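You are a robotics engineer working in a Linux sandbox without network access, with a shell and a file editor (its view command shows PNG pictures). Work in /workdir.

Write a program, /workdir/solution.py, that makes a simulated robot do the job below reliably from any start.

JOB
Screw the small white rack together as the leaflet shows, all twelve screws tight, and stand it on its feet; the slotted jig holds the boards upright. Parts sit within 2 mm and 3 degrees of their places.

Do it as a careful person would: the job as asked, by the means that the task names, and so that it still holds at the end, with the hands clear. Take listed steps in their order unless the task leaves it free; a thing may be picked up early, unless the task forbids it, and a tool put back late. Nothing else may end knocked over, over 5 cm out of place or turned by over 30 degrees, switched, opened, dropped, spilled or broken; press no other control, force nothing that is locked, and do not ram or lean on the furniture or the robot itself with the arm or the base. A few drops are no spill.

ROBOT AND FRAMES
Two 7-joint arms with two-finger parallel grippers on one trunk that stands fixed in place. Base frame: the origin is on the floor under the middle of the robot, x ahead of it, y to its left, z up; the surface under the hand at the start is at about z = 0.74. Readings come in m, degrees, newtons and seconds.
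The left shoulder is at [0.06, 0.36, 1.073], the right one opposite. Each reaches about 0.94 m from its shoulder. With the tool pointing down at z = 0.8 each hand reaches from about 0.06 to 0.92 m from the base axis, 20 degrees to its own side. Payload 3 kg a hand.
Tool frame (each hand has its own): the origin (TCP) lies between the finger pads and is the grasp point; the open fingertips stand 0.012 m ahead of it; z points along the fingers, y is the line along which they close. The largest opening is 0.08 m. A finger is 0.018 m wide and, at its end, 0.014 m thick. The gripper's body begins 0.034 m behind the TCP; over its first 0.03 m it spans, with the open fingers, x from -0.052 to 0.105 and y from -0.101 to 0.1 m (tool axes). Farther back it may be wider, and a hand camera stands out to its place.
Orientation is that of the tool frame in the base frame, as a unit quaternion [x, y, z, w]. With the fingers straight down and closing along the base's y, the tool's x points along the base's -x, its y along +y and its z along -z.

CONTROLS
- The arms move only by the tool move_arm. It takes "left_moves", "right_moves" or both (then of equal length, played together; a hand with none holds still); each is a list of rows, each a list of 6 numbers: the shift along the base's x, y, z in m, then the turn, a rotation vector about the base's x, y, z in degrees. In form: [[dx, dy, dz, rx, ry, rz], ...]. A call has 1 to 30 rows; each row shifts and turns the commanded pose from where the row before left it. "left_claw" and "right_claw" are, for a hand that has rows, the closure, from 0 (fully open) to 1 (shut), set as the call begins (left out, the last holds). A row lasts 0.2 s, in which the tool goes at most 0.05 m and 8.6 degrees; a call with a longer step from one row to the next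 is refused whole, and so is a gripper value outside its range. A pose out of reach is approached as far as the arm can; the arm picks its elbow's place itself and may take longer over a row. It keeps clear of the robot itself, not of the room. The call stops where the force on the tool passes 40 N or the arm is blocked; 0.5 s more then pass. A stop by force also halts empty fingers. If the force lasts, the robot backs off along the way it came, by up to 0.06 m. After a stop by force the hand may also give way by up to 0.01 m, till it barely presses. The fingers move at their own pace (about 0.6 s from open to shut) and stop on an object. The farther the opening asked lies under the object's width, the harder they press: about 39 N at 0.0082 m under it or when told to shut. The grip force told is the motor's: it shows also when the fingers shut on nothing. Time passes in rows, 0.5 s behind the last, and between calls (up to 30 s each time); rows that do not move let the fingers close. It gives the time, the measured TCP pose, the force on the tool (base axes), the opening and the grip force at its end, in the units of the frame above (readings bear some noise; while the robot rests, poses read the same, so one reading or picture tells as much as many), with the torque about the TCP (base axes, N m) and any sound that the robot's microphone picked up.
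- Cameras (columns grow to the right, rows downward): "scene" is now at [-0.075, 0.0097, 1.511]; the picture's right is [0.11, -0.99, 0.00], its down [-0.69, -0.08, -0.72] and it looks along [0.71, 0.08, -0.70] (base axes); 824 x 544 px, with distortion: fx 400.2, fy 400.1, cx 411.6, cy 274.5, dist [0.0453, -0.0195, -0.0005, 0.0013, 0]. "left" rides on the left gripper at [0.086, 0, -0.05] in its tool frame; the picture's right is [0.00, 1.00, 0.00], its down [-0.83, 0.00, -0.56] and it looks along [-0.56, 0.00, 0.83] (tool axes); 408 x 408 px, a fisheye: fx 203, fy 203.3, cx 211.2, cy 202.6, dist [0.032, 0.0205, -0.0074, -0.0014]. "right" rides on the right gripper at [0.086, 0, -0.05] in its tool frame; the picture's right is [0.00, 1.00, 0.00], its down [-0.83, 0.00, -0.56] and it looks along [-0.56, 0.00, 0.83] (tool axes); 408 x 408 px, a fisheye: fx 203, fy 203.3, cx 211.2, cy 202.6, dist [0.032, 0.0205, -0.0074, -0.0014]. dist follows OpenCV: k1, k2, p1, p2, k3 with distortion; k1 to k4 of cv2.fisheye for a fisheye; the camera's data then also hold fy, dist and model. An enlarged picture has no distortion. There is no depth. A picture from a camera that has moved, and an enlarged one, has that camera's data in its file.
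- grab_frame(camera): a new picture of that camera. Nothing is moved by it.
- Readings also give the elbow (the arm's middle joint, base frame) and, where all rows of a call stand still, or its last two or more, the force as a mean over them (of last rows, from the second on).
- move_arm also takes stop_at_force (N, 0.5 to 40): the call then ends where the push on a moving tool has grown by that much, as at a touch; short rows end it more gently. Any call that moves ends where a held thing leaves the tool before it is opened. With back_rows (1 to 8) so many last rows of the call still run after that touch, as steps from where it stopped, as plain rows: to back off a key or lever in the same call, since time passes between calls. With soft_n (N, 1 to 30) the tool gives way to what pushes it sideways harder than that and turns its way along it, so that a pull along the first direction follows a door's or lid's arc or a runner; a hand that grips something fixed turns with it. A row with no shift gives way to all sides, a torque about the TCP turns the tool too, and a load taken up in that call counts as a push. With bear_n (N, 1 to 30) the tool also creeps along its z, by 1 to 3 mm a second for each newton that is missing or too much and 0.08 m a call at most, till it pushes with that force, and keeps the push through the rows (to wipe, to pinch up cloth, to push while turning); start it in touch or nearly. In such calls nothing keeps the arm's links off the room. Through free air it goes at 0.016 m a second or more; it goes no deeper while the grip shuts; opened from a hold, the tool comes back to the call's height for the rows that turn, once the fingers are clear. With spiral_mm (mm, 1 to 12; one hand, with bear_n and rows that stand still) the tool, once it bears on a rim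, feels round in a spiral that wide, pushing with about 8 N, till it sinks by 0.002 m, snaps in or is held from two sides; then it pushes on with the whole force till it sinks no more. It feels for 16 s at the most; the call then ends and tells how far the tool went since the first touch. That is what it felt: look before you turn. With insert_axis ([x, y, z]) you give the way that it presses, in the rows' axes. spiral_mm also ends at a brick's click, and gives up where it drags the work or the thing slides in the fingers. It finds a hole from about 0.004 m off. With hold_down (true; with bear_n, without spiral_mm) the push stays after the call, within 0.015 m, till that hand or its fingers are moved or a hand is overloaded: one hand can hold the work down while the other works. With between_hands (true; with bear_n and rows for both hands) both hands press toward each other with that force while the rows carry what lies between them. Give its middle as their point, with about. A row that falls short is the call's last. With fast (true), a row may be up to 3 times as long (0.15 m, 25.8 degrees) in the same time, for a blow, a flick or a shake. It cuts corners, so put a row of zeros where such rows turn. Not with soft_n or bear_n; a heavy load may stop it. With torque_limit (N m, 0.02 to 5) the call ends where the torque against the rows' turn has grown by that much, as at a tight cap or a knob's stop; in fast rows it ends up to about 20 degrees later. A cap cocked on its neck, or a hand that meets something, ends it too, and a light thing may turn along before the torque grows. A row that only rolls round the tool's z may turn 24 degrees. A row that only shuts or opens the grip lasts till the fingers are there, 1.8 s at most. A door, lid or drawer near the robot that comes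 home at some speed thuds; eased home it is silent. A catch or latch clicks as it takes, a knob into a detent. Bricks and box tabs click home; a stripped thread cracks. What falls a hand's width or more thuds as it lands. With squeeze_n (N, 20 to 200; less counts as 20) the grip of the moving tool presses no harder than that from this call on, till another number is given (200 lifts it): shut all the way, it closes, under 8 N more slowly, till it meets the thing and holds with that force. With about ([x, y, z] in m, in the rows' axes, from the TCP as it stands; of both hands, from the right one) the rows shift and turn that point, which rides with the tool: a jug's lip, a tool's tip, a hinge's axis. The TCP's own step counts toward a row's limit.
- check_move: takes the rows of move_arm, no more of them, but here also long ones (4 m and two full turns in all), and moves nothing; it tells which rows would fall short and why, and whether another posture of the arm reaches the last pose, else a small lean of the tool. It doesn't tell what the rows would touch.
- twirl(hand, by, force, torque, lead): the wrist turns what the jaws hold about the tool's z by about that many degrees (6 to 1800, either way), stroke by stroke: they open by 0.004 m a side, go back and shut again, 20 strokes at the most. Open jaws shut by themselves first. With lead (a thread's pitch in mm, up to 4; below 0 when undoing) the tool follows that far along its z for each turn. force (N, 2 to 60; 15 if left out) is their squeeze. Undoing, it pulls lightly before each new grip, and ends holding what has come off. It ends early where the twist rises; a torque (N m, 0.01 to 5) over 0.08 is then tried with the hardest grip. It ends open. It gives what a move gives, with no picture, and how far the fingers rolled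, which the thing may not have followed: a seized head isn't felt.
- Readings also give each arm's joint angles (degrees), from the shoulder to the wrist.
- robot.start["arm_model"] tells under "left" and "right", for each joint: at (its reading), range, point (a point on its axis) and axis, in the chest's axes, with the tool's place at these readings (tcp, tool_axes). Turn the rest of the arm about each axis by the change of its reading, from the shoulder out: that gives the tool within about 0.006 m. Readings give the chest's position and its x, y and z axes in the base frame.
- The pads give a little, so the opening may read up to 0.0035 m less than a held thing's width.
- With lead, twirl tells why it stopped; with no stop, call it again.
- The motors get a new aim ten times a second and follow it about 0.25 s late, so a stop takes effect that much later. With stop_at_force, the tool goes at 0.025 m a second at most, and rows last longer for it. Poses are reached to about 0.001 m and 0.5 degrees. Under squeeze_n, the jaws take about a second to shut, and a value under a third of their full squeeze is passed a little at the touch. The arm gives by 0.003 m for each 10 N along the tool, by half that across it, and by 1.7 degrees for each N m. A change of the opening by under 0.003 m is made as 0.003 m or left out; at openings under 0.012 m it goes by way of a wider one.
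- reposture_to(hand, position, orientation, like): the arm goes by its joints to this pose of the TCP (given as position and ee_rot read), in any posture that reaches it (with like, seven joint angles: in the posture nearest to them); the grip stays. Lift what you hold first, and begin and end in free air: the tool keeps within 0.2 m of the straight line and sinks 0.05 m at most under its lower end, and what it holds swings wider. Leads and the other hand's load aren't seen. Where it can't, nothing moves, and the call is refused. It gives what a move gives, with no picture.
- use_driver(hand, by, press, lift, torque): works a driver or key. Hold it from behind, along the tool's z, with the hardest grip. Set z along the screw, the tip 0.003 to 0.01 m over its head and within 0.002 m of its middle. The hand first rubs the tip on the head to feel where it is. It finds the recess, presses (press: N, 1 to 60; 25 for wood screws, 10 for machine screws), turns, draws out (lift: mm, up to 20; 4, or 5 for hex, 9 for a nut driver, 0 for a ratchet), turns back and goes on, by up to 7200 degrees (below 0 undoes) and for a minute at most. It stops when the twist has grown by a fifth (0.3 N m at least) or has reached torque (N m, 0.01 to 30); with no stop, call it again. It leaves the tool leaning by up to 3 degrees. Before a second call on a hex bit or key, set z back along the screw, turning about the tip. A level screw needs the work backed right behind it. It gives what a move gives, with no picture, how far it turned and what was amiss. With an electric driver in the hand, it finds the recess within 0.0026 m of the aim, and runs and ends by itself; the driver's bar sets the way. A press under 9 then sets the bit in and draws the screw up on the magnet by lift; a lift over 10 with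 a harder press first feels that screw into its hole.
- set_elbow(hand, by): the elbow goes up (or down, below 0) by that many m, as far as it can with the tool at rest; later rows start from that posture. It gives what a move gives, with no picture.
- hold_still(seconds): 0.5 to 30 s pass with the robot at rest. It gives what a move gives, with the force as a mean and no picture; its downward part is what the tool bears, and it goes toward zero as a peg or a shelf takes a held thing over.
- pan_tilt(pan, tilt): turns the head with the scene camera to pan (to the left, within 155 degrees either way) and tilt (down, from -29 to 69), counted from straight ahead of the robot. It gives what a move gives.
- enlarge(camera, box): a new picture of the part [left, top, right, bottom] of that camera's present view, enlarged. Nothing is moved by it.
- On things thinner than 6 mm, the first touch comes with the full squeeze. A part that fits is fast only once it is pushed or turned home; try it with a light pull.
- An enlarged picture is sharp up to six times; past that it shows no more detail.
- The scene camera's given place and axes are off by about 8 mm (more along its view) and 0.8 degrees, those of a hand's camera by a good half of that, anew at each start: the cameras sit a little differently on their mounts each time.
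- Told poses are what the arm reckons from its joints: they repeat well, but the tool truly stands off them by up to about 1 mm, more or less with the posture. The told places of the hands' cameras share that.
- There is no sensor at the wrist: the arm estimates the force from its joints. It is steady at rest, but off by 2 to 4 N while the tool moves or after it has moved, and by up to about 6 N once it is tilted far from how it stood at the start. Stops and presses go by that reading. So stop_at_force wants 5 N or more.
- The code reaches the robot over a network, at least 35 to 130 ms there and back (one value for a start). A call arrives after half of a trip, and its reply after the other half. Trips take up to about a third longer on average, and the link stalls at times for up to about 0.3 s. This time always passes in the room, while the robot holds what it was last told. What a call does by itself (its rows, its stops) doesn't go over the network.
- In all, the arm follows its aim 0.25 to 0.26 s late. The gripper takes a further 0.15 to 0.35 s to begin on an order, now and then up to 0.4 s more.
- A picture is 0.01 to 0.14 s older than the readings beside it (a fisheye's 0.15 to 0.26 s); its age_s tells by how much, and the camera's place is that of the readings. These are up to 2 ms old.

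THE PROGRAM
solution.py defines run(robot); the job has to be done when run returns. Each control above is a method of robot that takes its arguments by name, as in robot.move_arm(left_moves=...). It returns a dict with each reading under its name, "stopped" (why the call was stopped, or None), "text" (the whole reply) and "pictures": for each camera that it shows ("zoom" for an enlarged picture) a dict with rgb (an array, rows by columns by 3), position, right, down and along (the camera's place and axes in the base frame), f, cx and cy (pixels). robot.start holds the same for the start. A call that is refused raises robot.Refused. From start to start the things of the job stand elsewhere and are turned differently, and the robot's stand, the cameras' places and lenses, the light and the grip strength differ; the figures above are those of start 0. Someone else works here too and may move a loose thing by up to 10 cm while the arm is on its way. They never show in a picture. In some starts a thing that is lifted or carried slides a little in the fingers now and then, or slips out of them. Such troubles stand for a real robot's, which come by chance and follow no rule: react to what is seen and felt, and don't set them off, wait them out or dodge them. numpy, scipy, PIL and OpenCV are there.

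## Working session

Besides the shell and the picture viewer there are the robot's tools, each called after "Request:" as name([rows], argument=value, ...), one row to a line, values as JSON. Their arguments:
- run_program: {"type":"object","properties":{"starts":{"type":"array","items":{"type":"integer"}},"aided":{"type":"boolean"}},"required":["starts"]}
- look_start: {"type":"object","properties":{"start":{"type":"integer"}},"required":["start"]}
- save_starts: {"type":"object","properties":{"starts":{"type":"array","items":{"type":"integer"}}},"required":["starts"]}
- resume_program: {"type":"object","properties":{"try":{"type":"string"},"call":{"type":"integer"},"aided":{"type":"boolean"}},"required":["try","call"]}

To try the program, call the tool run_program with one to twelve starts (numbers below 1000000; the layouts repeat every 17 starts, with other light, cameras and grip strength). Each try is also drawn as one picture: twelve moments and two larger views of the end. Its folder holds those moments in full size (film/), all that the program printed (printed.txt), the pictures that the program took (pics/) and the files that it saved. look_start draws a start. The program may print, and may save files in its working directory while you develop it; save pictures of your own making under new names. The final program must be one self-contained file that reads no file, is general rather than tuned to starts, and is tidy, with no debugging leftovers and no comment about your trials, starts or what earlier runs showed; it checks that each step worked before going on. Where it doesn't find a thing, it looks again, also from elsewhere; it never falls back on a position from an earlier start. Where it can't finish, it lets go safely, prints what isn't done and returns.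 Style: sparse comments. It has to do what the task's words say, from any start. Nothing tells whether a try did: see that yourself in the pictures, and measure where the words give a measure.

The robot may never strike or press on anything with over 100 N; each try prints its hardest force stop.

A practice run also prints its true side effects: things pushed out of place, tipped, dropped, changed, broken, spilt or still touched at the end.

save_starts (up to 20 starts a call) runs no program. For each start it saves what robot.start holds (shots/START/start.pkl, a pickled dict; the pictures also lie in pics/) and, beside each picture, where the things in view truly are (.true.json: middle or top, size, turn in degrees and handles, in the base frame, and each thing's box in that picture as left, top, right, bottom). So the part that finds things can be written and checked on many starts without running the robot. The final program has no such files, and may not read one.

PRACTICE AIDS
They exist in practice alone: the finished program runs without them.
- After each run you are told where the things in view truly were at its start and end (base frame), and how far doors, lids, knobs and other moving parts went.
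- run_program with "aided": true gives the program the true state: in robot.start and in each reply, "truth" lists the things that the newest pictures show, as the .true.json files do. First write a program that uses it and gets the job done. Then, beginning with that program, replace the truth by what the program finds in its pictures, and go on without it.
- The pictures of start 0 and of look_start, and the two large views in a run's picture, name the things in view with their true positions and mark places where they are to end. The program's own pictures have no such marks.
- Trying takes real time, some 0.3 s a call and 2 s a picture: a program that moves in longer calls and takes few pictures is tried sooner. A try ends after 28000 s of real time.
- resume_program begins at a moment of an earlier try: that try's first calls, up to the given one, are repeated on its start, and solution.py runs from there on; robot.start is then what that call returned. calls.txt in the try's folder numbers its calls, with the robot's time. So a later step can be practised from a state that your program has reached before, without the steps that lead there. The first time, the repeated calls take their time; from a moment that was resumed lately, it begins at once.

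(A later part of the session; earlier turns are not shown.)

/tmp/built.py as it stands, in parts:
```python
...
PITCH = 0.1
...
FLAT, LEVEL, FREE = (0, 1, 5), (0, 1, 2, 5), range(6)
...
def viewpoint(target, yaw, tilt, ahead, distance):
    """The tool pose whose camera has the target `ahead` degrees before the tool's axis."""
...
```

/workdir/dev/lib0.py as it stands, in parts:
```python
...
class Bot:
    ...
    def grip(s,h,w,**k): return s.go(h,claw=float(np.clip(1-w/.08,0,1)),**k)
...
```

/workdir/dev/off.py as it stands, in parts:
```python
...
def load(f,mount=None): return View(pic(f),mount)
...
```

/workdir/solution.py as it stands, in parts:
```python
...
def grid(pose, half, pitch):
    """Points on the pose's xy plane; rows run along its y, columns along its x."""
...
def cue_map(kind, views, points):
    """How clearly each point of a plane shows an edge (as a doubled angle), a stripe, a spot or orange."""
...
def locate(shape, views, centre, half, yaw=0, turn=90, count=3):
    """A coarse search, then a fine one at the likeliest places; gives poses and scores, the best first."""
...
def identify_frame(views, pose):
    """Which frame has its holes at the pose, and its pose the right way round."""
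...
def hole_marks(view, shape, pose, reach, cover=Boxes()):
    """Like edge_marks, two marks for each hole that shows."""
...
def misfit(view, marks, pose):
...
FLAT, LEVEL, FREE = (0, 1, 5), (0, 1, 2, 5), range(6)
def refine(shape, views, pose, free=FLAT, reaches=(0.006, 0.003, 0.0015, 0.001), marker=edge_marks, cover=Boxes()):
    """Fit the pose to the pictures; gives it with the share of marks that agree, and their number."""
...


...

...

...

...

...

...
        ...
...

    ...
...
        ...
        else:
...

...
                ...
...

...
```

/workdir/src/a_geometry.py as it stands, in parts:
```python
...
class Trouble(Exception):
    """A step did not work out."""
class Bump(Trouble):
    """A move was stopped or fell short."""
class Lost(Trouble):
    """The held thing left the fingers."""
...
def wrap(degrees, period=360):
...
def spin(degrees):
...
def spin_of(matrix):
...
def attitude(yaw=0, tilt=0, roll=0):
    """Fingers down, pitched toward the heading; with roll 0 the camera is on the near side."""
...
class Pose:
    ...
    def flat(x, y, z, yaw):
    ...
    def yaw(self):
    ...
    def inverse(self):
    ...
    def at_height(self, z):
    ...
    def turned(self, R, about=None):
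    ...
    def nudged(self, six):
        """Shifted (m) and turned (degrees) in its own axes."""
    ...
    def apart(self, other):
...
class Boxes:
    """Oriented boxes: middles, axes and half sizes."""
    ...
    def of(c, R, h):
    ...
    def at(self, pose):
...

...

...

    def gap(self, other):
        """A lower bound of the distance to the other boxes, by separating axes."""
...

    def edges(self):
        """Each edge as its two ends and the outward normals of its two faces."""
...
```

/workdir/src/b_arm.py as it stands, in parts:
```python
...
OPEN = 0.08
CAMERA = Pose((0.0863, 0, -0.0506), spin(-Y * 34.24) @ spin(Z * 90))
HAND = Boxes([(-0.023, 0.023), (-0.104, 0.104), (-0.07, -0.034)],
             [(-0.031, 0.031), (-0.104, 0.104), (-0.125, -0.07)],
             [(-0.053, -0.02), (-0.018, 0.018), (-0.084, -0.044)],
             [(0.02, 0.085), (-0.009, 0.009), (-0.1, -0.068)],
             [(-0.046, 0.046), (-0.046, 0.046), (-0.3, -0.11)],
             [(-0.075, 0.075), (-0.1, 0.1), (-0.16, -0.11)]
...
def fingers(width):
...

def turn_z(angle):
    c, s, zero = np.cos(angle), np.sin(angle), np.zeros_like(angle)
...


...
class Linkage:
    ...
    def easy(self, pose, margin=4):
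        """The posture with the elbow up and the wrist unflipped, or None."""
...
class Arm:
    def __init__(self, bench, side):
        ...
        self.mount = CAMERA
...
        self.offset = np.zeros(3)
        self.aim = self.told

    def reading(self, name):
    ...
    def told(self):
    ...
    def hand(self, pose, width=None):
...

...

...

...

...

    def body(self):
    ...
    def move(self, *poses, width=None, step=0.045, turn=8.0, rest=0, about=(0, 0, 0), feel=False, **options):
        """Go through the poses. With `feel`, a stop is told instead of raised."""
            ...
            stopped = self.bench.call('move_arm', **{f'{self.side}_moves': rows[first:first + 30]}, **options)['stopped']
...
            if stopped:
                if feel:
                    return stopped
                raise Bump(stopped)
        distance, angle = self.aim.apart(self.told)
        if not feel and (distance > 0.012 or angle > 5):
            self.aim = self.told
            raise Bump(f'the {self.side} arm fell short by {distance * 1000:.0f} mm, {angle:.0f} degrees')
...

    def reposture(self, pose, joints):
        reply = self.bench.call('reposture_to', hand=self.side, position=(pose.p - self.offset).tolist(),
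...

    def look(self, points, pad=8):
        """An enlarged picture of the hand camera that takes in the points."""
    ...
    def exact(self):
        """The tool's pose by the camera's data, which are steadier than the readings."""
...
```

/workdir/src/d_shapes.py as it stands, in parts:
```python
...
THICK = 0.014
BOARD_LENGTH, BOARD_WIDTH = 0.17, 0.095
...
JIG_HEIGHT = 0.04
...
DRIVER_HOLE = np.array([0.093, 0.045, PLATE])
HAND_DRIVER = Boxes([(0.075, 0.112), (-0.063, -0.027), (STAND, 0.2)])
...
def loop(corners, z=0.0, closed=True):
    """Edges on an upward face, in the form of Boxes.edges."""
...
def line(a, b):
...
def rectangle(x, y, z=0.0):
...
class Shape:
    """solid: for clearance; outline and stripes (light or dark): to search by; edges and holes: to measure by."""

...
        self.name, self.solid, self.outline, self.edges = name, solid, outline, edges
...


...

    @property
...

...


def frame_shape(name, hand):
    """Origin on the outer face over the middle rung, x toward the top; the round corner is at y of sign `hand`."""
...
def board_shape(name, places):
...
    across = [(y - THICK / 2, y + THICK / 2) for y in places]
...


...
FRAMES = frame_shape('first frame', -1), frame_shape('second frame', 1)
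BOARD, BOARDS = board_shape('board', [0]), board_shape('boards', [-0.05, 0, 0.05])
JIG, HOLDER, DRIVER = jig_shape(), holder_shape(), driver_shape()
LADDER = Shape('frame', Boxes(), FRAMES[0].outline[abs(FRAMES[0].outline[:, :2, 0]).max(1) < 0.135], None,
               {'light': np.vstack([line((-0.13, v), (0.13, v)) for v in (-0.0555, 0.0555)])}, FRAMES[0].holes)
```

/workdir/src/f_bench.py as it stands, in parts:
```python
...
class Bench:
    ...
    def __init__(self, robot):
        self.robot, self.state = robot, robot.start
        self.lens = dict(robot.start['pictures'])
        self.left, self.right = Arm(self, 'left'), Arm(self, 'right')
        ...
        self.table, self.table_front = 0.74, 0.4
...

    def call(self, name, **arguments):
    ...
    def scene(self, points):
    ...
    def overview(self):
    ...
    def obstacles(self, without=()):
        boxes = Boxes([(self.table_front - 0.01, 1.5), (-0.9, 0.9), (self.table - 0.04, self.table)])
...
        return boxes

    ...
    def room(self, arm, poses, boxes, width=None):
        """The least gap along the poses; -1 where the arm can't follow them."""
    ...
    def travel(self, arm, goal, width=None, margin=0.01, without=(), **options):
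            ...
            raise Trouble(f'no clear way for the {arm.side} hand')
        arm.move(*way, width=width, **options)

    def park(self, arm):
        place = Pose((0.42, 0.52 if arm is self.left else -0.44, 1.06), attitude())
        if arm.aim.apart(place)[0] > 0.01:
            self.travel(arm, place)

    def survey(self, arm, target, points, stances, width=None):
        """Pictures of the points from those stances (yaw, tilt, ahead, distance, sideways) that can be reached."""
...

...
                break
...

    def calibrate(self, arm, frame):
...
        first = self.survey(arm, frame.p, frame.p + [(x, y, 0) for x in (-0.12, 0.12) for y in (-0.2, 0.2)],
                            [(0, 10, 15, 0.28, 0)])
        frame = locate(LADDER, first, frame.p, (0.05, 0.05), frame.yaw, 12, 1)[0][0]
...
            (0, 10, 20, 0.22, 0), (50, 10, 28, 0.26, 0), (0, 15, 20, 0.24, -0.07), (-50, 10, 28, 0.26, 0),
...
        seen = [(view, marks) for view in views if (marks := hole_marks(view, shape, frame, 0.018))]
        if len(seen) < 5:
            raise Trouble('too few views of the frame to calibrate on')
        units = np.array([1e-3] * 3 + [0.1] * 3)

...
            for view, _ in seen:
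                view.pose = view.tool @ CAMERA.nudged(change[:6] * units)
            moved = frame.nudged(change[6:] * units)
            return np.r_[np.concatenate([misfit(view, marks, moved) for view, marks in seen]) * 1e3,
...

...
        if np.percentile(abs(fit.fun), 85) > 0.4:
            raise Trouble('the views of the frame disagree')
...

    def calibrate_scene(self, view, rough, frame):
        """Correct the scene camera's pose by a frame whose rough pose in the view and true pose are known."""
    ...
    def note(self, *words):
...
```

View /tmp/a.png

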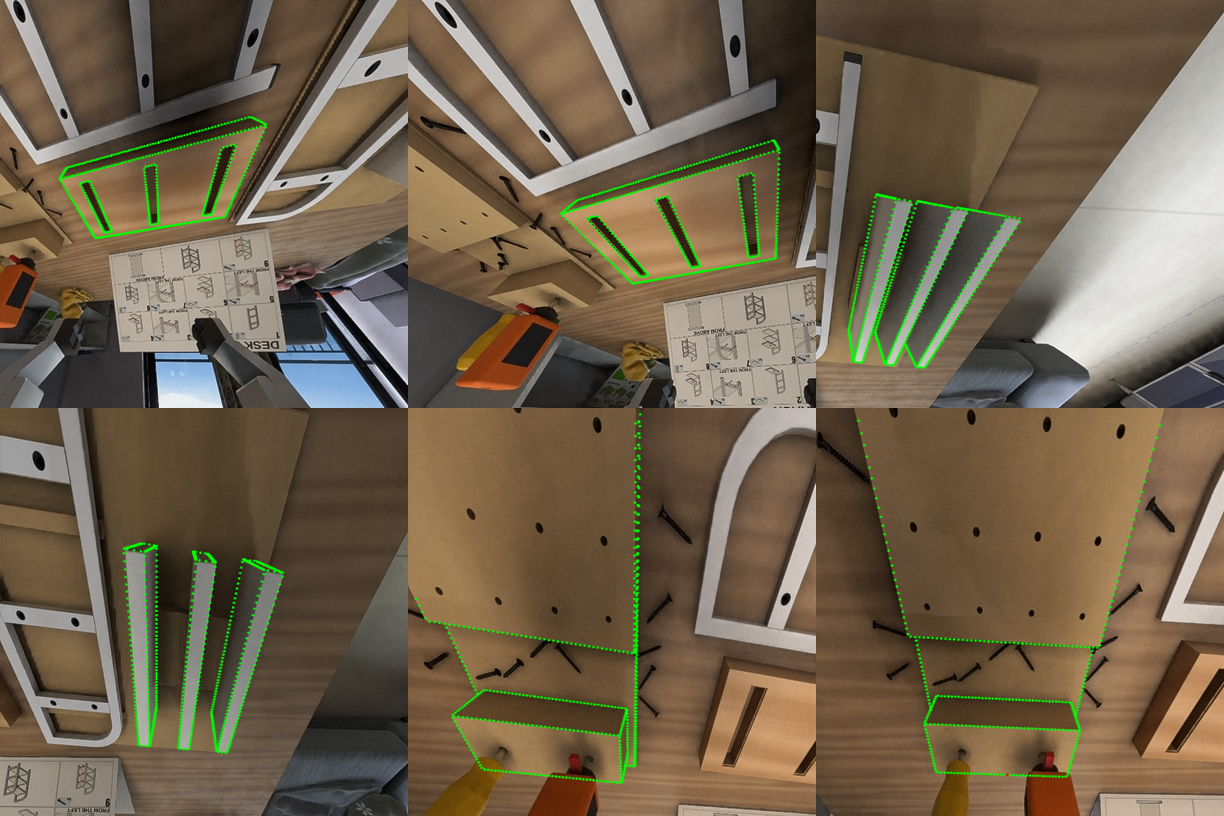

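```bash
cd /workdir && python - <<'EOF'
import re
def sub(f,a,b,n=1):
    s=open(f).read(); assert a in s,(f,a); open(f,'w').write(s.replace(a,b,n))
sub('src/a_geometry.py','''    def gap(self, other):''','''    def grown(self, margin):
        return Boxes.of(self.c, self.R, self.h + margin)

    def corners(self):
        signs = np.array(list(itertools.product((-1, 1), repeat=3)))
        return (self.c[:, None] + np.einsum('bij,bkj->bki', self.R, self.h[:, None] * signs)).reshape(-1, 3)

    def gap(self, other):''')
sub('src/d_shapes.py','''    """Boards on their long edge, origin in the middle of the upper edge."""
    length = (-BOARD_LENGTH / 2, BOARD_LENGTH / 2)
    across = [(y - THICK / 2, y + THICK / 2) for y in places]
    solid = Boxes(*([length, y, (-BOARD_WIDTH, 0)] for y in across))
    tops = np.vstack([line((length[0], y), (length[1], y)) for y in places])
    return Shape(name, solid, np.vstack([rectangle(length, y) for y in across]), solid.edges(), {'light': tops})
''','''    """Boards on their long edge, origin in the middle, x along them."""
    length, top = (-BOARD_LENGTH / 2, BOARD_LENGTH / 2), BOARD_WIDTH / 2
    across = [(y - THICK / 2, y + THICK / 2) for y in places]
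    solid = Boxes(*([length, y, (-top, top)] for y in across))
    tops = np.vstack([loop([(length[0], y), (length[1], y)], top, False) for y in places])
    return Shape(name, solid, np.vstack([rectangle(length, y, top) for y in across]), solid.edges(), {'light': tops})
''')
sub('src/d_shapes.py','''def frame_shape(''','''class Thing:
    def __init__(self, shape, pose):
        self.shape, self.pose = shape, pose

    @property
    def solid(self):
        return self.shape.solid.at(self.pose)

    def corners(self, margin=0.01):
        return self.solid.grown(margin).corners()


def frame_shape(''')
sub('src/b_arm.py','''        self.load = Boxes()
''','''        self.held, self.grip, self.held_width = None, Pose(), 0.0
''')
sub('src/b_arm.py','''        return (HAND + fingers(self.width if width is None else width) + self.load).at(pose)
''','''        load = self.held.shape.solid.at(self.grip) if self.held else Boxes()
        return (HAND + fingers(self.width if width is None else width) + load).at(pose)

    def carrying(self, pose):
        """The tool pose that puts the held thing at a pose."""
        return pose @ self.grip.inverse()

    def check_hold(self):
        if self.held:
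            self.held.pose = self.told @ self.grip
            if self.width < 0.55 * self.held_width:
                name, self.held = self.held.shape.name, None
                raise Lost(f'the {name} slipped from the {self.side} hand')

    def take(self, thing, width, slack=0.004, **options):
        """Shut the fingers on a thing that is so wide."""
        self.move(width=0, **options)
        if not width - slack < self.width < width + slack / 2:
            raise Trouble(f'the fingers missed the {thing.shape.name} (opening {self.width * 1000:.1f} mm)')
        self.held, self.grip, self.held_width = thing, self.told.inverse() @ thing.pose, self.width

    def release(self, width):
        self.check_hold()
        self.held = None
        self.move(width=width)
''')
sub('src/b_arm.py','''            if stopped:
                self.aim = self.told
                if feel:
                    return stopped
                raise Bump(stopped)
        self.aim = path[-1]
''','''            self.aim = self.told if stopped else path[min(first + 30, len(path) - 1)]
            self.check_hold()
            if stopped:
                if feel:
                    return stopped
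                raise Bump(stopped)
''')
s=open('src/f_bench.py').read()
s=s.replace("        self.things = {}\n","        self.things = []\n")
s=s.replace('''        for name, (solid, pose) in self.things.items():
            if name not in without:
                boxes += solid.at(pose)
''','''        for thing in self.things:
            if thing not in (*without, self.left.held, self.right.held):
                boxes += thing.solid
''')
a=s.index('    def calibrate(self, arm'); b=s.index('    def calibrate_scene')
s=s[:a]+'''    def touch(self, arm, place, yaw):
        """The height at which the shut fingers meet a firm surface near the place."""
        for tilt in (0, 10, 20):
            R = attitude(yaw, tilt)
            lowest = fingers(0).at(Pose(R=R)).corners()[:, 2].min()
            above = Pose(place + Z * (0.012 - lowest), R)
            if arm.links.easy(above + Z * -0.02) is not None:
                break
        self.travel(arm, above + Z * 0.015, width=0)
        arm.move(above, step=0.008, rest=1)
        if not arm.move(above + Z * -0.024, step=0.003, feel=True, stop_at_force=6):
            raise Trouble('nothing was felt where the frame was seen')
        height = arm.exact().p[2] + lowest
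        arm.move(above + Z * 0.03)
        return height

    def calibrate(self, arm, frame):
        """Find the hand camera's true mount from the holes of a frame and a touch on it; gives the frame's pose."""
        shape = FRAMES[0]
        first = self.survey(arm, frame.p, frame.p + [(x, y, 0) for x in (-0.12, 0.12) for y in (-0.2, 0.2)],
                            [(0, 10, 15, 0.28, 0)])
        frame = locate(LADDER, first, frame.p, (0.05, 0.05), frame.yaw, 12, 1)[0][0]
        views = self.survey(arm, frame.p, frame(shape.holes * [1.15, 1.5, 1]), [
            (0, 10, 20, 0.22, 0), (50, 10, 28, 0.26, 0), (0, 15, 20, 0.24, -0.07), (-50, 10, 28, 0.26, 0),
            (0, 15, 20, 0.24, 0.07), (0, -5, 45, 0.32, 0), (0, 25, -5, 0.32, 0), (0, 38, 5, 0.22, 0)])
        seen = [(view, marks) for view in views if (marks := hole_marks(view, shape, frame, 0.018))]
        if len(seen) < 5:
            raise Trouble('too few views of the frame to calibrate on')
        units = np.array([1e-3] * 3 + [0.1] * 3)

        def errors(change, height):
            for view, _ in seen:
                view.pose = view.tool @ CAMERA.nudged(change[:6] * units)
            moved = frame.nudged(change[6:] * units)
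            return np.r_[np.concatenate([misfit(view, marks, moved) for view, marks in seen]) * 1e3,
                         change[:6] * 0.01, change[9:11] * 0.05, [(moved.p[2] - height) * 1e3] * 8 if height else []]

        fit = least_squares(errors, np.zeros(12), loss='soft_l1', f_scale=0.2, args=(None,))
        if np.percentile(abs(fit.fun), 85) > 0.4:
            raise Trouble('the views of the frame disagree')
        before = fit.x
        height = self.touch(arm, frame.nudged(fit.x[6:] * units).p, 0)
        fit = least_squares(errors, fit.x, loss='soft_l1', f_scale=0.2, args=(height,))
        arm.mount = CAMERA.nudged(fit.x[:6] * units)
        self.note(f'{arm.side} camera calibrated', before[:3].round(2), fit.x[:3].round(2), height, np.percentile(abs(fit.fun), [50, 85, 100]).round(2))
        return frame.nudged(fit.x[6:] * units)

'''+s[b:]
open('src/f_bench.py','w').write(s)
EOF
cat > src/g_stock.py <<'EOF'


# ---------------------------------------------------------------- taking stock

def block(name, *spans, pose=Pose()):
    return Thing(Shape(name, Boxes(*spans)), pose)


def facing(pose, yaw):
    """Of a symmetric thing's two poses, the one that heads nearer to the yaw."""
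    return pose if abs(wrap(pose.yaw - yaw)) <= 90 else pose.turned(spin(Z * 180))


class Workshop(Bench):
    """Finds the things and keeps track of them."""

    def clear_view(self):
        for arm in sorted((self.left, self.right), key=lambda arm: abs(arm.told.p[1])):
            self.park(arm)
        return self.overview()

    def find(self, shape, views, height, turn=90, count=3):
        found = locate(shape, views, np.array([0.75, 0.05, self.table + height]), (0.25, 0.6), turn=turn, count=count)
        if found[0][1] < 0.25:
            raise Trouble(f'cannot find the {shape.name}')
        return [pose for pose, _ in found]

    def find_frames(self, views):
        first, *others = self.find(LADDER, views, 0.02, count=5)
        second = next((pose for pose in others if pose.apart(first)[0] > 0.13), None)
        if second is None:
            raise Trouble('cannot find both frames')
        return sorted((first, second), key=lambda pose: abs(pose.p[1]))

    def find_table_front(self, views, limit):
        """The first long edge of the table top that lies nearer than the limit."""
        points = grid(Pose((limit - 0.1, 0, self.table)), (0.1, 0.35), 0.002)
        strength = cue_map('edge', views, points)[..., 0].mean(0)
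        columns = np.nonzero(strength > 0.6 * strength.max())[0]
        return points[0, columns[-1], 0]

    def take_stock(self):
        top = self.table
        self.things = [block('unknown', [(0.55, 1.1), (-0.5, 0.65), (top, top + 0.11)],
                             [(0.78, 1.1), (-0.45, 0.3), (top, top + 0.23)])]
        self.call('pan_tilt', pan=0, tilt=45)
        self.lens['scene'] = self.call('grab_frame', camera='scene')['pictures']['scene']
        views = self.clear_view()
        near, far = self.find_frames(views)
        holder = self.find(HOLDER, views, 0, turn=30)[0]
        self.things = [block('unknown', [(0.5, 1.1), (-0.6, 0.65), (top, top + 0.015)],
                             [(near.p[0] + 0.05, 1.1), (-0.6, 0.65), (top, top + 0.045)],
                             [(0.55, 1.1), (far.p[1] + 0.05, 0.7), (top, top + 0.11)],
                             [(holder.p[0] + 0.04, 1.1), (-0.7, holder.p[1] + 0.1), (top, top + 0.23)])]
        seen = self.scene(near(LADDER.holes * 1.5))
        poses = []
        for arm in (self.left, self.right):
            poses.append(self.calibrate(arm, poses[0] if poses else near))
            self.park(arm)
        self.calibrate_scene(seen, near, poses[0])
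        self.table = np.mean([pose.p[2] for pose in poses]) - THICK

        views = self.overview()
        self.frames = [Thing(*identify_frame(views, pose)) for pose in (poses[0], self.find_frames(views)[1])]
        self.jig = Thing(JIG, self.find(JIG, views, JIG_HEIGHT)[0])
        self.holder = Thing(HOLDER, self.find(HOLDER, views, 0, turn=30)[0])
        self.driver = Thing(DRIVER, self.holder.pose @ Pose(DRIVER_HOLE))
        boards = self.find(BOARDS, views, 0.008 + BOARD_WIDTH / 2)[0]
        self.boards = [Thing(BOARD, boards @ Pose(Y * y)) for y in (-0.05, 0, 0.05)]
        self.table_front = self.find_table_front(views, min(thing.corners(0)[:, 0].min()
                                                            for thing in (self.holder, self.jig)) - 0.02)
        self.jig_home = self.jig.pose
        behind = self.jig.corners(0)[:, 0].max()
        self.things = [*self.frames, self.jig, self.holder, self.driver, *self.boards,
                       Thing(Shape('hand driver', HAND_DRIVER), self.holder.pose),
                       block('insert', [(-0.15, 0.15), (-0.24, 0.1), (-0.056, -0.047)], pose=boards),
                       block('leaflet', [(behind + 0.01, 1.2), (-0.3, 0.35), (top, top + 0.27)])]

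    def others(self, *things):
        return self.obstacles(things)

    def fit(self, thing, views, free=LEVEL, reach=0.006):
        """Update a thing's pose from the views, if they bear it out."""
        cover = self.others(thing) + self.left.body() + self.right.body()
        pose = thing.pose
        if thing.shape in FRAMES:
            pose, _, count = refine(thing.shape, views, pose, FLAT, (reach,), hole_marks)
            if count >= 8:
                pose, share, count = refine(thing.shape, views, pose, free, (0.004, 0.002), hole_marks)
            good = count >= 8 and share > 0.8
        else:
            pose, share, count = refine(thing.shape, views, pose, free, (reach, 0.003, 0.0015, 0.001), cover=cover)
            good = count >= 40 and share > 0.4
        self.note('fit', thing.shape.name, good, count, round(share, 2) if count >= 8 else 0, pose.p.round(4), spin_of(pose.R).round(2))
        if good:
            thing.pose = pose
        return good

    def sight(self, arm, thing, stances, free=LEVEL, width=None):
        """Measure a thing with the hand's camera, searching around if it has moved."""
        for attempt in range(3):
            views = self.survey(arm, thing.pose.p, thing.corners(0.02 + 0.04 * attempt), stances, width)
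            if self.fit(thing, views, free):
                return views
            searched = LADDER if thing.shape in FRAMES else thing.shape
            for views in (views, self.clear_view() if attempt else []):
                if not views:
                    continue
                last = thing.pose
                thing.pose = facing(locate(searched, views, last.p, (0.13, 0.13), last.yaw, 40)[0][0], last.yaw)
                if self.fit(thing, views, FLAT, 0.01):
                    break
                thing.pose = last
        raise Trouble(f'cannot find the {thing.shape.name} again')
EOF
python - <<'EOF'
def sub(f,a,b,n=1):
    s=open(f).read(); assert a in s,(f,a); open(f,'w').write(s.replace(a,b,n))
sub('/workdir/src/d_shapes.py','''    def __init__(self, name, solid, outline, edges, stripes=None, holes=(), radius=0.0):''','''    def __init__(self, name, solid, outline=np.zeros((0, 4, 3)), edges=None, stripes=None, holes=(), radius=0.0):''')
EOF
cat > dev/rec.py <<'EOF'

import pickle,time,io,sys,types,base64,zlib,traceback
np.set_printoptions(precision=4,suppress=True,linewidth=170)
class Recorder:
    """dev only: keeps pictures, with tags, and truth"""
    def __init__(s,robot,n=0): s.r=robot; s.start=robot.start; s.Refused=robot.Refused; s.log=[]; s.tag=''; s.truth=[]; s.n=n; s.job=None
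    def __getattr__(s,name):
        def f(**k):
            s.n+=1
            r=getattr(s.r,name)(**k)
            if 'truth' in r: s.truth=r['truth']
            s.last=r
            if name=='enlarge' and s.job is not None:
                j=s.job; s.log.append(dict(tag=s.tag,cam=k['camera'],n=s.n,truth=r.get('truth'),t=j.state['t'],
                    mount=(j.scene_fix if k['camera']=='scene' else getattr(j,k['camera']).mount).__dict__,
                    things=[(t.shape.name,t.pose.p,t.pose.R) for t in j.things],width={a.side:a.width for a in(j.left,j.right)}))
            return r
        return f
def _named():
    d={k:v for k,v in globals().items() if isinstance(v,(type,Shape)) and not k.startswith('_') and (isinstance(v,Shape) or v.__module__==Pose.__module__)}
    d.update({'FRAMES0':FRAMES[0],'FRAMES1':FRAMES[1]}); return d
class _P(pickle.Pickler):
    def persistent_id(s,o):
        if isinstance(o,Recorder): return 'rec'
        return s.ids.get(id(o))
def checkpoint(job,name):
    f=io.BytesIO(); p=_P(f,2); p.ids={id(v):k for k,v in _named().items()}
    state,lens=job.state,job.lens
    job.state={k:v for k,v in state.items() if k!='pictures'}
    job.lens={c:{k:(v.shape if k=='rgb' else v) for k,v in l.items()} for c,l in lens.items()}
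    p.dump((job.robot.n,job)); job.state,job.lens=state,lens
    open(f'ck_{name}.pkl','wb').write(f.getvalue()); print('CK',name,'call',job.robot.n,'t',state['t'],flush=True); savelog(job)
def savelog(job): pickle.dump(job.robot.log,open('log.pkl','wb'))
def restore(robot,data):
    rec=Recorder(robot); d=_named()
    class U(pickle.Unpickler):
        def persistent_load(s,k): return rec if k=='rec' else d[k]
    rec.n,job=U(io.BytesIO(data)).load(); rec.job=job
    for l in job.lens.values(): l['rgb']=np.zeros(l['rgb'],np.uint8)
    return job
def fresh(robot,cls):
    rec=Recorder(robot); rec.job=cls(rec); return rec.job
def tru(job,word):
    for t in job.robot.truth:
        if word in t['name'] and 'size' in t: print('   T',t['name'],t['centre'],t['yaw'],t['tilt'])
def guarded(job,f):
    try: f()
    except Exception: traceback.print_exc(limit=-4,file=sys.stdout)
    savelog(job)
EOF
cat > dev/b.sh <<'EOF'
#!/bin/bash
# b.sh [checkpoint.pkl] <<< code : all src + dev helpers + CK + stdin -> solution.py
cd /workdir; { cat src/[a-y]_*.py dev/rec.py; if [ -n "$1" ]; then python -c "import base64,zlib,sys;print('CK=zlib.decompress(base64.b64decode(%r))'%base64.b64encode(zlib.compress(open('$1','rb').read())).decode())"; fi; cat -; } > solution.py; python -m py_compile solution.py
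EOF
chmod +x dev/b.sh
dev/b.sh <<'EOF'
def run(robot):
    j=fresh(robot,Workshop)
    def go():
        j.take_stock(); print(j.table,j.table_front)
        for t in j.things[:8]: print(t.shape.name,t.pose.p,round(t.pose.yaw,1))
        checkpoint(j,'stock')
    guarded(j,go)
EOF
```

```text
(no output)
```

Request:
run_program(starts=[18], aided=true)

```text
start 18: the program ran to its end; ended at 68 s after 57 calls; force stops 0; side effects: none; picture: runs/014_start18/film.png
truly, at the start (base frame, m): small ladder frame middle [0.645, 0.0, 0.747], turned -90.0 degrees; small shelf board middle [0.75, 0.464, 0.795], turned -4.0 degrees; small shelf board middle [0.746, 0.415, 0.795], turned -4.0 degrees; small shelf board middle [0.743, 0.365, 0.795], turned -4.0 degrees; small ladder frame middle [0.735, 0.258, 0.765], turned -4.0 degrees; black screw middle [0.646, -0.18, 0.743], turned 124.0 degrees; slotted jig middle [0.787, 0.015, 0.76], turned -91.0 degrees; shelf board insert middle [0.741, 0.34, 0.755], turned -94.0 degrees; screw holder middle [0.73, -0.3, 0.775], turned -90.0 degrees; cross screwdriver middle [0.824, -0.345, 0.843], turned -90.0 degrees; electric cross screwdriver middle [0.822, -0.256, 0.901], turned -90.0 degrees; way bar (green end pushed in: it drives in; red: o middle [0.817, -0.256, 0.85], slid to 0.005 (shut -0.005, open 0.005); electric cross screwdriver shaft middle [0.823, -0.255, 0.797], turned to -0.1 degrees (shut 0.0, open 360.0)
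truly, at the end (base frame, m): small ladder frame middle [0.646, 0.0, 0.747], turned -90.0 degrees; small shelf board middle [0.75, 0.464, 0.795], turned -4.0 degrees; small shelf board middle [0.746, 0.415, 0.795], turned -4.0 degrees; small shelf board middle [0.743, 0.365, 0.795], turned -4.0 degrees; small ladder frame middle [0.735, 0.258, 0.765], turned -4.0 degrees; black screw middle [0.646, -0.18, 0.743], turned 124.0 degrees; black screw middle [0.73, -0.198, 0.746], turned 111.0 degrees; black screw middle [0.757, -0.199, 0.743], turned 30.0 degrees; black screw middle [0.773, -0.368, 0.751], turned 7.0 degrees; black screw middle [0.786, -0.195, 0.743], turned -68.0 degrees; black screw middle [0.697, -0.19, 0.743], turned -104.0 degrees; black screw middle [0.766, -0.416, 0.743], turned 179.0 degrees; black screw middle [0.633, -0.413, 0.743], turned 119.0 degrees; black screw middle [0.747, -0.278, 0.751], turned -20.0 degrees; black screw middle [0.73, -0.414, 0.743], turned 14.0 degrees; black screw middle [0.764, -0.339, 0.751], turned 34.0 degrees
truly, parts that move: way bar (green end pushed in: it drives in; red: o slides from -5 (shut) to 5 (open) mm: 5 at the start, 5 to 5 on the way, 5 at the end; electric cross screwdriver shaft turns from 0 (shut) to 360 (open) degrees: -0.1 at the start, -0.1 to -0.1 on the way, -0.1 at the end; desk fan speed dial turns from 0 (shut) to 120 (open) degrees: 0 at the start, 0 to 0 on the way, 0 at the end
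  34.0 left camera calibrated [-3.1   1.18  7.77] [-3.08  1.66  7.37] 0.7535157602409334 [0.07 0.15 0.49]
  64.1 right camera calibrated [ 4.23 -1.61  2.21] [ 4.21 -1.78  2.33] 0.7543171878697098 [0.09 0.21 0.67]
0.7398967707718933 0.5314513676229677
first frame [0.6439 0.0203 0.7535] -90.1
second frame [0.726  0.264  0.7599] -5.0
jig [0.786  0.016  0.7799] -1.0
holder [ 0.726  -0.3     0.7399] -1.0
driver [ 0.8198 -0.2566  0.7479] -1.0
board [0.7416 0.3642 0.7954] -5.0
board [0.746  0.414  0.7954] -5.0
board [0.7504 0.4638 0.7954] -5.0
CK stock call 57 t 67.3
```

```bash
cd /workdir && python - <<'EOF'
def sub(f,a,b,n=1):
    s=open(f).read(); assert a in s,(f,a); open(f,'w').write(s.replace(a,b,n))
sub('src/f_bench.py','''        arm.move(*way, width=width, **options)

    def park''','''        arm.move(*way, width=width, **options)
        if arm.told.apart(goal)[0] > 0.002:
            arm.aim = arm.told
            arm.move(goal, **options)

    def park''')
sub('src/b_arm.py','''def turn_z(''','''def reach_down(R):
    """How far the fingers reach below the TCP in this attitude."""
    return -fingers(0).at(Pose(R=R)).corners()[:, 2].min()


def turn_z(''')
sub('src/f_bench.py','''            lowest = fingers(0).at(Pose(R=R)).corners()[:, 2].min()
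            above = Pose(place + Z * (0.012 - lowest), R)
''','''            above = Pose(place + Z * (0.012 + reach_down(R)), R)
''')
sub('src/f_bench.py','arm.exact().p[2] + lowest','arm.exact().p[2] - reach_down(R)')
sub('src/f_bench.py',"""        before = fit.x
""","")
sub('src/f_bench.py',"""        self.note(f'{arm.side} camera calibrated', before[:3].round(2), fit.x[:3].round(2), height, np.percentile(abs(fit.fun), [50, 85, 100]).round(2))
""","")
sub('src/g_stock.py','''    def sight(self''','''    def glance(self, arm, thing):
        """Close pictures of a thing from where the hand is."""
        if thing.shape in FRAMES:
            return [arm.look(thing.pose(rectangle((u - 0.012, u + 0.012), (-0.045, 0.045))[:, 0])) for u in (-PITCH, 0, PITCH)]
        return [arm.look(thing.corners())]

    def sight(self''')
EOF
cat > src/h_parts.py <<'EOF'


# ---------------------------------------------------------------- frames, jig and boards

def frame_grips():
    """Tool poses on a lying frame with the width they meet, the best first."""
    places = [(0, 0, 90, 0.016), (0.04, 0.0555, 0, THICK), (0.04, -0.0555, 0, THICK)]
    for (u, v, yaw, width), tilt, side, roll in itertools.product(places, (10, 25, 35), (0, 180), (0, 180)):
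        R = attitude(yaw + side, tilt, roll)
        yield Pose((u, v, reach_down(R) - 0.012), R), width


def board_grip(inset=0.018):
    """A slanted grip on the near upper corner: half a roll stands the board on its far end."""
    return Pose((inset - BOARD_LENGTH / 2, 0, BOARD_WIDTH / 2 - inset), attitude(0, 45, 180))


UPRIGHT = spin(Y * 90)


class Joiner(Workshop):
    """Handles the frames, the jig and the boards."""

    def choose(self, arm, thing, grips, goals):
        """A grip that serves both where the thing is and at one of the goals."""
        boxes = self.others(thing)
        for (grip, width), goal in itertools.product(grips, goals):
            if all(self.room(arm, [pose @ grip + Z * 0.04, pose @ grip], boxes, width + 0.014) > 0.001
                   for pose in (thing.pose, goal)):
                return grip, width, goal
        raise Trouble(f'no grip on the {thing.shape.name} is within reach')

    def grasp(self, arm, thing, grip, width, hover=0.04, free=LEVEL):
        """Hover over the grip, look once more, go down and shut the fingers."""
        self.travel(arm, thing.pose @ grip + Z * hover, width=width + 0.014, rest=2)
        before = thing.pose
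        if not self.fit(thing, self.glance(arm, thing), free) or before.apart(thing.pose)[0] > 0.01:
            raise Trouble(f'the {thing.shape.name} is not where it was')
        goal = thing.pose @ grip
        arm.move(goal + Z * 0.014, step=0.02)
        arm.move(goal, step=0.005, stop_at_force=12)
        arm.take(thing, width)

    def set_down(self, arm, goal, width, hover=0.03):
        tool = arm.carrying(goal)
        self.travel(arm, tool + Z * hover)
        arm.move(tool + Z * 0.008, step=0.015)
        arm.move(tool + Z * -0.002, step=0.003, feel=True, stop_at_force=8)
        arm.release(width)
        arm.move(arm.aim + Z * 0.04)

    def clear_work_place(self):
        """Lay the first frame on the second."""
        arm, (first, second) = self.left, self.frames
        second.pose = second.pose.at_height(self.table + 0.032)
        self.sight(arm, second, [(0, 15, 10, 0.28, 0)], FREE)
        self.sight(arm, first, [(0, 15, 10, 0.26, 0)])
        goals = [second.pose @ Pose((0.02, 0, THICK), spin(Z * turn)) @ Pose(-X * 0.02) for turn in (0, 180)]
        grip, width, goal = self.choose(arm, first, frame_grips(), goals)
        self.grasp(arm, first, grip, width)
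        arm.move(arm.aim + Z * 0.03, step=0.015)
        self.set_down(arm, goal, width + 0.014)

    def slide_jig(self, goal):
        """Drag the jig with the open fingertips on its top."""
        arm, jig = self.left, self.jig
        for _ in range(4):
            self.sight(arm, jig, [(0, 25, 5, 0.26, 0)], width=OPEN)
            distance, angle = jig.pose.apart(goal)
            if distance < 0.008 and angle < 3:
                return
            R = attitude(0, 30)
            grip = Pose((-0.01, 0, reach_down(R)), R)
            self.travel(arm, jig.pose @ grip + Z * 0.025)
            arm.move(jig.pose @ grip, step=0.008)
            press = dict(bear_n=15, insert_axis=[0, 0, -1], feel=True)
            arm.move(rest=4, **press)
            arm.move(goal @ grip, step=0.008, turn=1.5, **press)
            self.note('dragged', arm.force, arm.told.p - arm.aim.p)
            arm.move(arm.aim + Z * 0.03)
            arm.aim, jig.pose = arm.told, goal
        raise Trouble('the jig does not slide')
EOF
dev/b.sh runs/014_start18/ck_stock.pkl <<'EOF'
def run(robot):
    j=restore(robot,CK); j.__class__=Joiner
    def go():
        j.clear_work_place(); checkpoint(j,'clear')
        j.slide_jig(Pose.flat(j.table_front+0.085,j.jig.pose.p[1],j.jig.pose.p[2],0)); checkpoint(j,'jig')
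    guarded(j,go)
EOF
```

```text
(no output)
```

Request:
resume_program(try="014_start18", call=57, aided=true)

```text
start 18: the program ran to its end; ended at 138 s after 53 calls; force stops 0; side effects: none; picture: runs/015_start18/film.png
truly, at the start (base frame, m): small ladder frame middle [0.645, 0.0, 0.747], turned -90.0 degrees; small shelf board middle [0.75, 0.464, 0.795], turned -4.0 degrees; small shelf board middle [0.746, 0.415, 0.795], turned -4.0 degrees; small shelf board middle [0.743, 0.365, 0.795], turned -4.0 degrees; small ladder frame middle [0.735, 0.258, 0.765], turned -4.0 degrees; black screw middle [0.646, -0.18, 0.743], turned 124.0 degrees; slotted jig middle [0.787, 0.015, 0.76], turned -91.0 degrees; shelf board insert middle [0.741, 0.34, 0.755], turned -94.0 degrees; screw holder middle [0.73, -0.3, 0.775], turned -90.0 degrees; cross screwdriver middle [0.824, -0.345, 0.843], turned -90.0 degrees; electric cross screwdriver middle [0.822, -0.256, 0.901], turned -90.0 degrees; way bar (green end pushed in: it drives in; red: o middle [0.817, -0.256, 0.85], slid to 0.005 (shut -0.005, open 0.005); electric cross screwdriver shaft middle [0.823, -0.255, 0.797], turned to -0.1 degrees (shut 0.0, open 360.0)
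truly, at the end (base frame, m): small ladder frame middle [0.734, 0.258, 0.779], turned -4.0 degrees; small shelf board middle [0.75, 0.464, 0.795], turned -4.0 degrees; small shelf board middle [0.746, 0.415, 0.795], turned -4.0 degrees; small shelf board middle [0.743, 0.365, 0.795], turned -4.0 degrees; small ladder frame middle [0.735, 0.258, 0.765], turned -4.0 degrees; black screw middle [0.646, -0.18, 0.743], turned 124.0 degrees; slotted jig middle [0.629, 0.017, 0.76], turned -82.0 degrees; way bar (green end pushed in: it drives in; red: o middle [0.817, -0.256, 0.85], slid to 0.005 (shut -0.005, open 0.005); electric cross screwdriver shaft middle [0.823, -0.255, 0.797], turned to -0.1 degrees (shut 0.0, open 360.0); screw holder middle [0.73, -0.3, 0.775], turned -90.0 degrees; electric cross screwdriver middle [0.822, -0.256, 0.901], turned -90.0 degrees; shelf board insert middle [0.741, 0.34, 0.755], turned -94.0 degrees; desk fan speed dial middle [0.3, -0.795, 0.997], turned to 0.0 degrees (shut 0.0, open 120.0); cross screwdriver middle [0.824, -0.345, 0.843], turned -90.0 degrees; rack leaflet middle [1.038, 0.077, 0.873], turned -89.0 degrees; desk fan middle [0.3, -0.865, 1.149], turned -180.0 degrees
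truly, parts that move: way bar (green end pushed in: it drives in; red: o slides from -5 (shut) to 5 (open) mm: 5 at the start, 5 to 5 on the way, 5 at the end; electric cross screwdriver shaft turns from 0 (shut) to 360 (open) degrees: -0.1 at the start, -0.1 to -0.1 on the way, -0.1 at the end; desk fan speed dial turns from 0 (shut) to 120 (open) degrees: 0 at the start, 0 to 0 on the way, 0 at the end
  70.3 fit second frame False 0 0 [0.726  0.264  0.7719] [ 0.  0. -5.]
  70.3 fit second frame True 12 1.0 [0.7137 0.2599 0.7719] [ 0.    0.   -4.09]
  72.0 fit second frame True 12 1.0 [0.7133 0.2594 0.771 ] [-0.34  0.55 -4.22]
  74.3 fit first frame True 12 1.0 [0.644 0.02  0.753] [  0.08  -0.22 -90.28]
  76.3 fit first frame True 12 1.0 [0.6447 0.0208 0.7539] [  0.08  -0.22 -90.25]
CK clear call 76 t 91.2
  94.8 fit jig True 227 0.59 [0.7858 0.0151 0.7789] [ 0.    0.   -1.27]
 104.2 dragged [ 6.5 -0.3 13.2] [ 0.0034 -0.0009 -0.0003]
 106.9 fit jig False 49 0.13 [0.6199 0.015  0.7767] [ 0.    0.   -0.96]
 106.9 fit jig True 240 0.53 [0.6402 0.0199 0.7799] [ 0.    0.   10.88]
 108.5 fit jig True 199 0.52 [0.6405 0.0206 0.7789] [ 0.   0.  10.9]
 115.2 dragged [ 5.2 -0.3 14.4] [ 0.0036 -0.0006 -0.0002]
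 117.9 fit jig False 50 0.13 [0.6179 0.0151 0.7766] [0.   0.   0.07]
 117.9 fit jig True 233 0.52 [0.632  0.0172 0.7799] [0.   0.   8.44]
 119.5 fit jig True 207 0.54 [0.6321 0.0177 0.7787] [0.   0.   8.52]
 126.3 dragged [ 7.4 -0.1 15.1] [ 0.0027  0.0007 -0.0006]
 129.9 fit jig False 46 0.12 [0.6193 0.0155 0.7779] [0.   0.   1.85]
 129.9 fit jig True 243 0.54 [0.6292 0.0168 0.7799] [0.   0.   7.79]
 131.6 fit jig True 211 0.55 [0.6293 0.0174 0.7791] [0.   0.   7.88]
 137.7 dragged [ 5.7  0.7 14.4] [ 0.0026 -0.001  -0.0005]
Traceback (most recent call last):
  File "solution.py", line 1162, in guarded
    try: f()
         ~^^
  File "solution.py", line 1170, in go
    j.slide_jig(Pose.flat(j.table_front+0.085,j.jig.pose.p[1],j.jig.pose.p[2],0)); checkpoint(j,'jig')
    ~~~~~~~~~~~^^^^^^^^^^^^^^^^^^^^^^^^^^^^^^^^^^^^^^^^^^^^^^^^^^^^^^^^^^^^^^^^^^
  File "solution.py", line 1115, in slide_jig
    raise Trouble('the jig does not slide')
<run_path>.Trouble: the jig does not slide
```

```bash
cd /workdir && python - <<'EOF'
def sub(f,a,b,n=1):
    s=open(f).read(); assert a in s,(f,a); open(f,'w').write(s.replace(a,b,n))
sub('src/h_parts.py','bear_n=15','bear_n=26')
sub('src/h_parts.py','distance < 0.008 and angle < 3','distance < 0.015 and angle < 6')
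EOF
dev/b.sh runs/015_start18/ck_clear.pkl <<'EOF'
def run(robot):
    j=restore(robot,CK); j.__class__=Joiner; L,R=j.left,j.right
    def go():
        j.slide_jig(Pose.flat(j.table_front+0.085,j.jig.pose.p[1],j.jig.pose.p[2],0)); checkpoint(j,'jig')
        b=j.boards[0]; j.robot.tag='board'
        j.sight(L,b,[(0,15,10,.25,0)])
        j.grasp(L,b,board_grip(),THICK); print(L.width,L.reading('finger_force'))
        L.move(L.aim+Z*.045,step=.015,rest=2); j.robot.tag='lifted'; j.glance(L,b); tru(j,'board')
        slot=j.jig.pose@Pose((0,PITCH,BOARD_LENGTH/2),UPRIGHT)
        j.travel(L,L.carrying(slot+Z*.006),rest=2); j.robot.tag='over'; print(b.pose.p,L.joints)
        v=j.glance(L,b); tru(j,'board'); L.look(j.jig.pose(rectangle((-.06,.06),(.08,.12))[:,0]))
        checkpoint(j,'over')
        R_=viewpoint(slot.p-Z*.06,75,35,5,.3); j.travel(R,R_,rest=2); j.robot.tag='side'; R.look(b.corners()); R.look(j.jig.pose(rectangle((-.06,.06),(.08,.12),0.01)[:,0]))
        checkpoint(j,'side')
    guarded(j,go)
EOF
```

```text
(no output)
```

Request:
resume_program(try="015_start18", call=76, aided=true)

```text
start 18: the program ran to its end; ended at 105 s after 7 calls; force stops 0; side effects: none; picture: runs/016_start18/film.png
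truly, at the start (base frame, m): small ladder frame middle [0.645, 0.0, 0.747], turned -90.0 degrees; small shelf board middle [0.75, 0.464, 0.795], turned -4.0 degrees; small shelf board middle [0.746, 0.415, 0.795], turned -4.0 degrees; small shelf board middle [0.743, 0.365, 0.795], turned -4.0 degrees; small ladder frame middle [0.735, 0.258, 0.765], turned -4.0 degrees; black screw middle [0.646, -0.18, 0.743], turned 124.0 degrees; slotted jig middle [0.787, 0.015, 0.76], turned -91.0 degrees; shelf board insert middle [0.741, 0.34, 0.755], turned -94.0 degrees; screw holder middle [0.73, -0.3, 0.775], turned -90.0 degrees; cross screwdriver middle [0.824, -0.345, 0.843], turned -90.0 degrees; electric cross screwdriver middle [0.822, -0.256, 0.901], turned -90.0 degrees; way bar (green end pushed in: it drives in; red: o middle [0.817, -0.256, 0.85], slid to 0.005 (shut -0.005, open 0.005); electric cross screwdriver shaft middle [0.823, -0.255, 0.797], turned to -0.1 degrees (shut 0.0, open 360.0)
truly, at the end (base frame, m): small ladder frame middle [0.734, 0.258, 0.779], turned -4.0 degrees; small shelf board middle [0.75, 0.464, 0.795], turned -4.0 degrees; small shelf board middle [0.746, 0.415, 0.795], turned -4.0 degrees; small shelf board middle [0.743, 0.365, 0.795], turned -4.0 degrees; small ladder frame middle [0.735, 0.258, 0.765], turned -4.0 degrees; black screw middle [0.646, -0.18, 0.743], turned 124.0 degrees; black screw middle [0.73, -0.198, 0.746], turned 111.0 degrees; black screw middle [0.74, -0.306, 0.751], turned -110.0 degrees; black screw middle [0.757, -0.199, 0.743], turned 30.0 degrees; black screw middle [0.773, -0.368, 0.751], turned 7.0 degrees; black screw middle [0.786, -0.195, 0.743], turned -68.0 degrees; black screw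 middle [0.697, -0.19, 0.743], turned -104.0 degrees; black screw middle [0.766, -0.416, 0.743], turned 179.0 degrees; black screw middle [0.747, -0.278, 0.751], turned -20.0 degrees; black screw middle [0.764, -0.339, 0.751], turned 34.0 degrees; slotted jig middle [0.625, 0.015, 0.76], turned -89.0 degrees
truly, parts that move: way bar (green end pushed in: it drives in; red: o slides from -5 (shut) to 5 (open) mm: 5 at the start, 5 to 5 on the way, 5 at the end; electric cross screwdriver shaft turns from 0 (shut) to 360 (open) degrees: -0.1 at the start, -0.1 to -0.1 on the way, -0.1 at the end; desk fan speed dial turns from 0 (shut) to 120 (open) degrees: 0 at the start, 0 to 0 on the way, 0 at the end
  94.8 fit jig True 225 0.59 [0.7858 0.0152 0.779 ] [ 0.    0.   -1.28]
 104.1 dragged [ 9.3 -1.  25.5] [ 0.0057 -0.0013 -0.0006]
Traceback (most recent call last):
  File "solution.py", line 1162, in guarded
    try: f()
         ~^^
  File "solution.py", line 1169, in go
    j.slide_jig(Pose.flat(j.table_front+0.085,j.jig.pose.p[1],j.jig.pose.p[2],0)); checkpoint(j,'jig')
    ~~~~~~~~~~~^^^^^^^^^^^^^^^^^^^^^^^^^^^^^^^^^^^^^^^^^^^^^^^^^^^^^^^^^^^^^^^^^^
  File "solution.py", line 1113, in slide_jig
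    arm.move(arm.aim + Z * 0.03)
    ~~~~~~~~^^^^^^^^^^^^^^^^^^^^
  File "solution.py", line 360, in move
    raise Bump(f'the {self.side} arm fell short by {distance * 1000:.0f} mm, {angle:.0f} degrees')
<run_path>.Bump: the left arm fell short by 14 mm, 0 degrees
```

```bash
cd /workdir && python - <<'EOF'
def sub(f,a,b,n=1):
    s=open(f).read(); assert a in s,(f,a); open(f,'w').write(s.replace(a,b,n))
sub('src/b_arm.py','''    def reposture(''','''    def back_off(self, shift, **options):
        """Leave a contact, where the commanded pose has run ahead of the tool."""
        self.move(self.aim + shift, feel=True, **options)
        self.aim = self.told

    def reposture(''')
sub('src/h_parts.py','''            self.note('dragged', arm.force, arm.told.p - arm.aim.p)
            arm.move(arm.aim + Z * 0.03)
            arm.aim, jig.pose = arm.told, goal
''','''            arm.back_off(Z * 0.04)
            jig.pose = goal
''')
sub('src/h_parts.py','''        arm.release(width)
        arm.move(arm.aim + Z * 0.04)
''','''        arm.release(width)
        arm.back_off(Z * 0.04)
''')
EOF
dev/b.sh runs/015_start18/ck_clear.pkl <<'EOF'
def run(robot):
    j=restore(robot,CK); j.__class__=Joiner; L,R=j.left,j.right
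    def go():
        j.slide_jig(Pose.flat(j.table_front+0.085,j.jig.pose.p[1],j.jig.pose.p[2],0)); checkpoint(j,'jig')
        b=j.boards[0]; j.robot.tag='board'
        j.sight(L,b,[(0,15,10,.25,0)])
        j.grasp(L,b,board_grip(),THICK); print(L.width,L.reading('finger_force'))
        L.move(L.aim+Z*.045,step=.015,rest=2); j.robot.tag='lifted'; j.glance(L,b); tru(j,'board')
        slot=j.jig.pose@Pose((0,PITCH,BOARD_LENGTH/2),UPRIGHT)
        j.travel(L,L.carrying(slot+Z*.006),rest=2); j.robot.tag='over'; print(b.pose.p,L.joints)
        v=j.glance(L,b); tru(j,'board'); L.look(j.jig.pose(rectangle((-.06,.06),(.08,.12))[:,0]))
        checkpoint(j,'over')
        R_=viewpoint(slot.p-Z*.06,75,35,5,.3); j.travel(R,R_,rest=2); j.robot.tag='side'; R.look(b.corners()); R.look(j.jig.pose(rectangle((-.06,.06),(.08,.12),0.01)[:,0]))
        checkpoint(j,'side')
    guarded(j,go)
EOF
```

```text
(no output)
```

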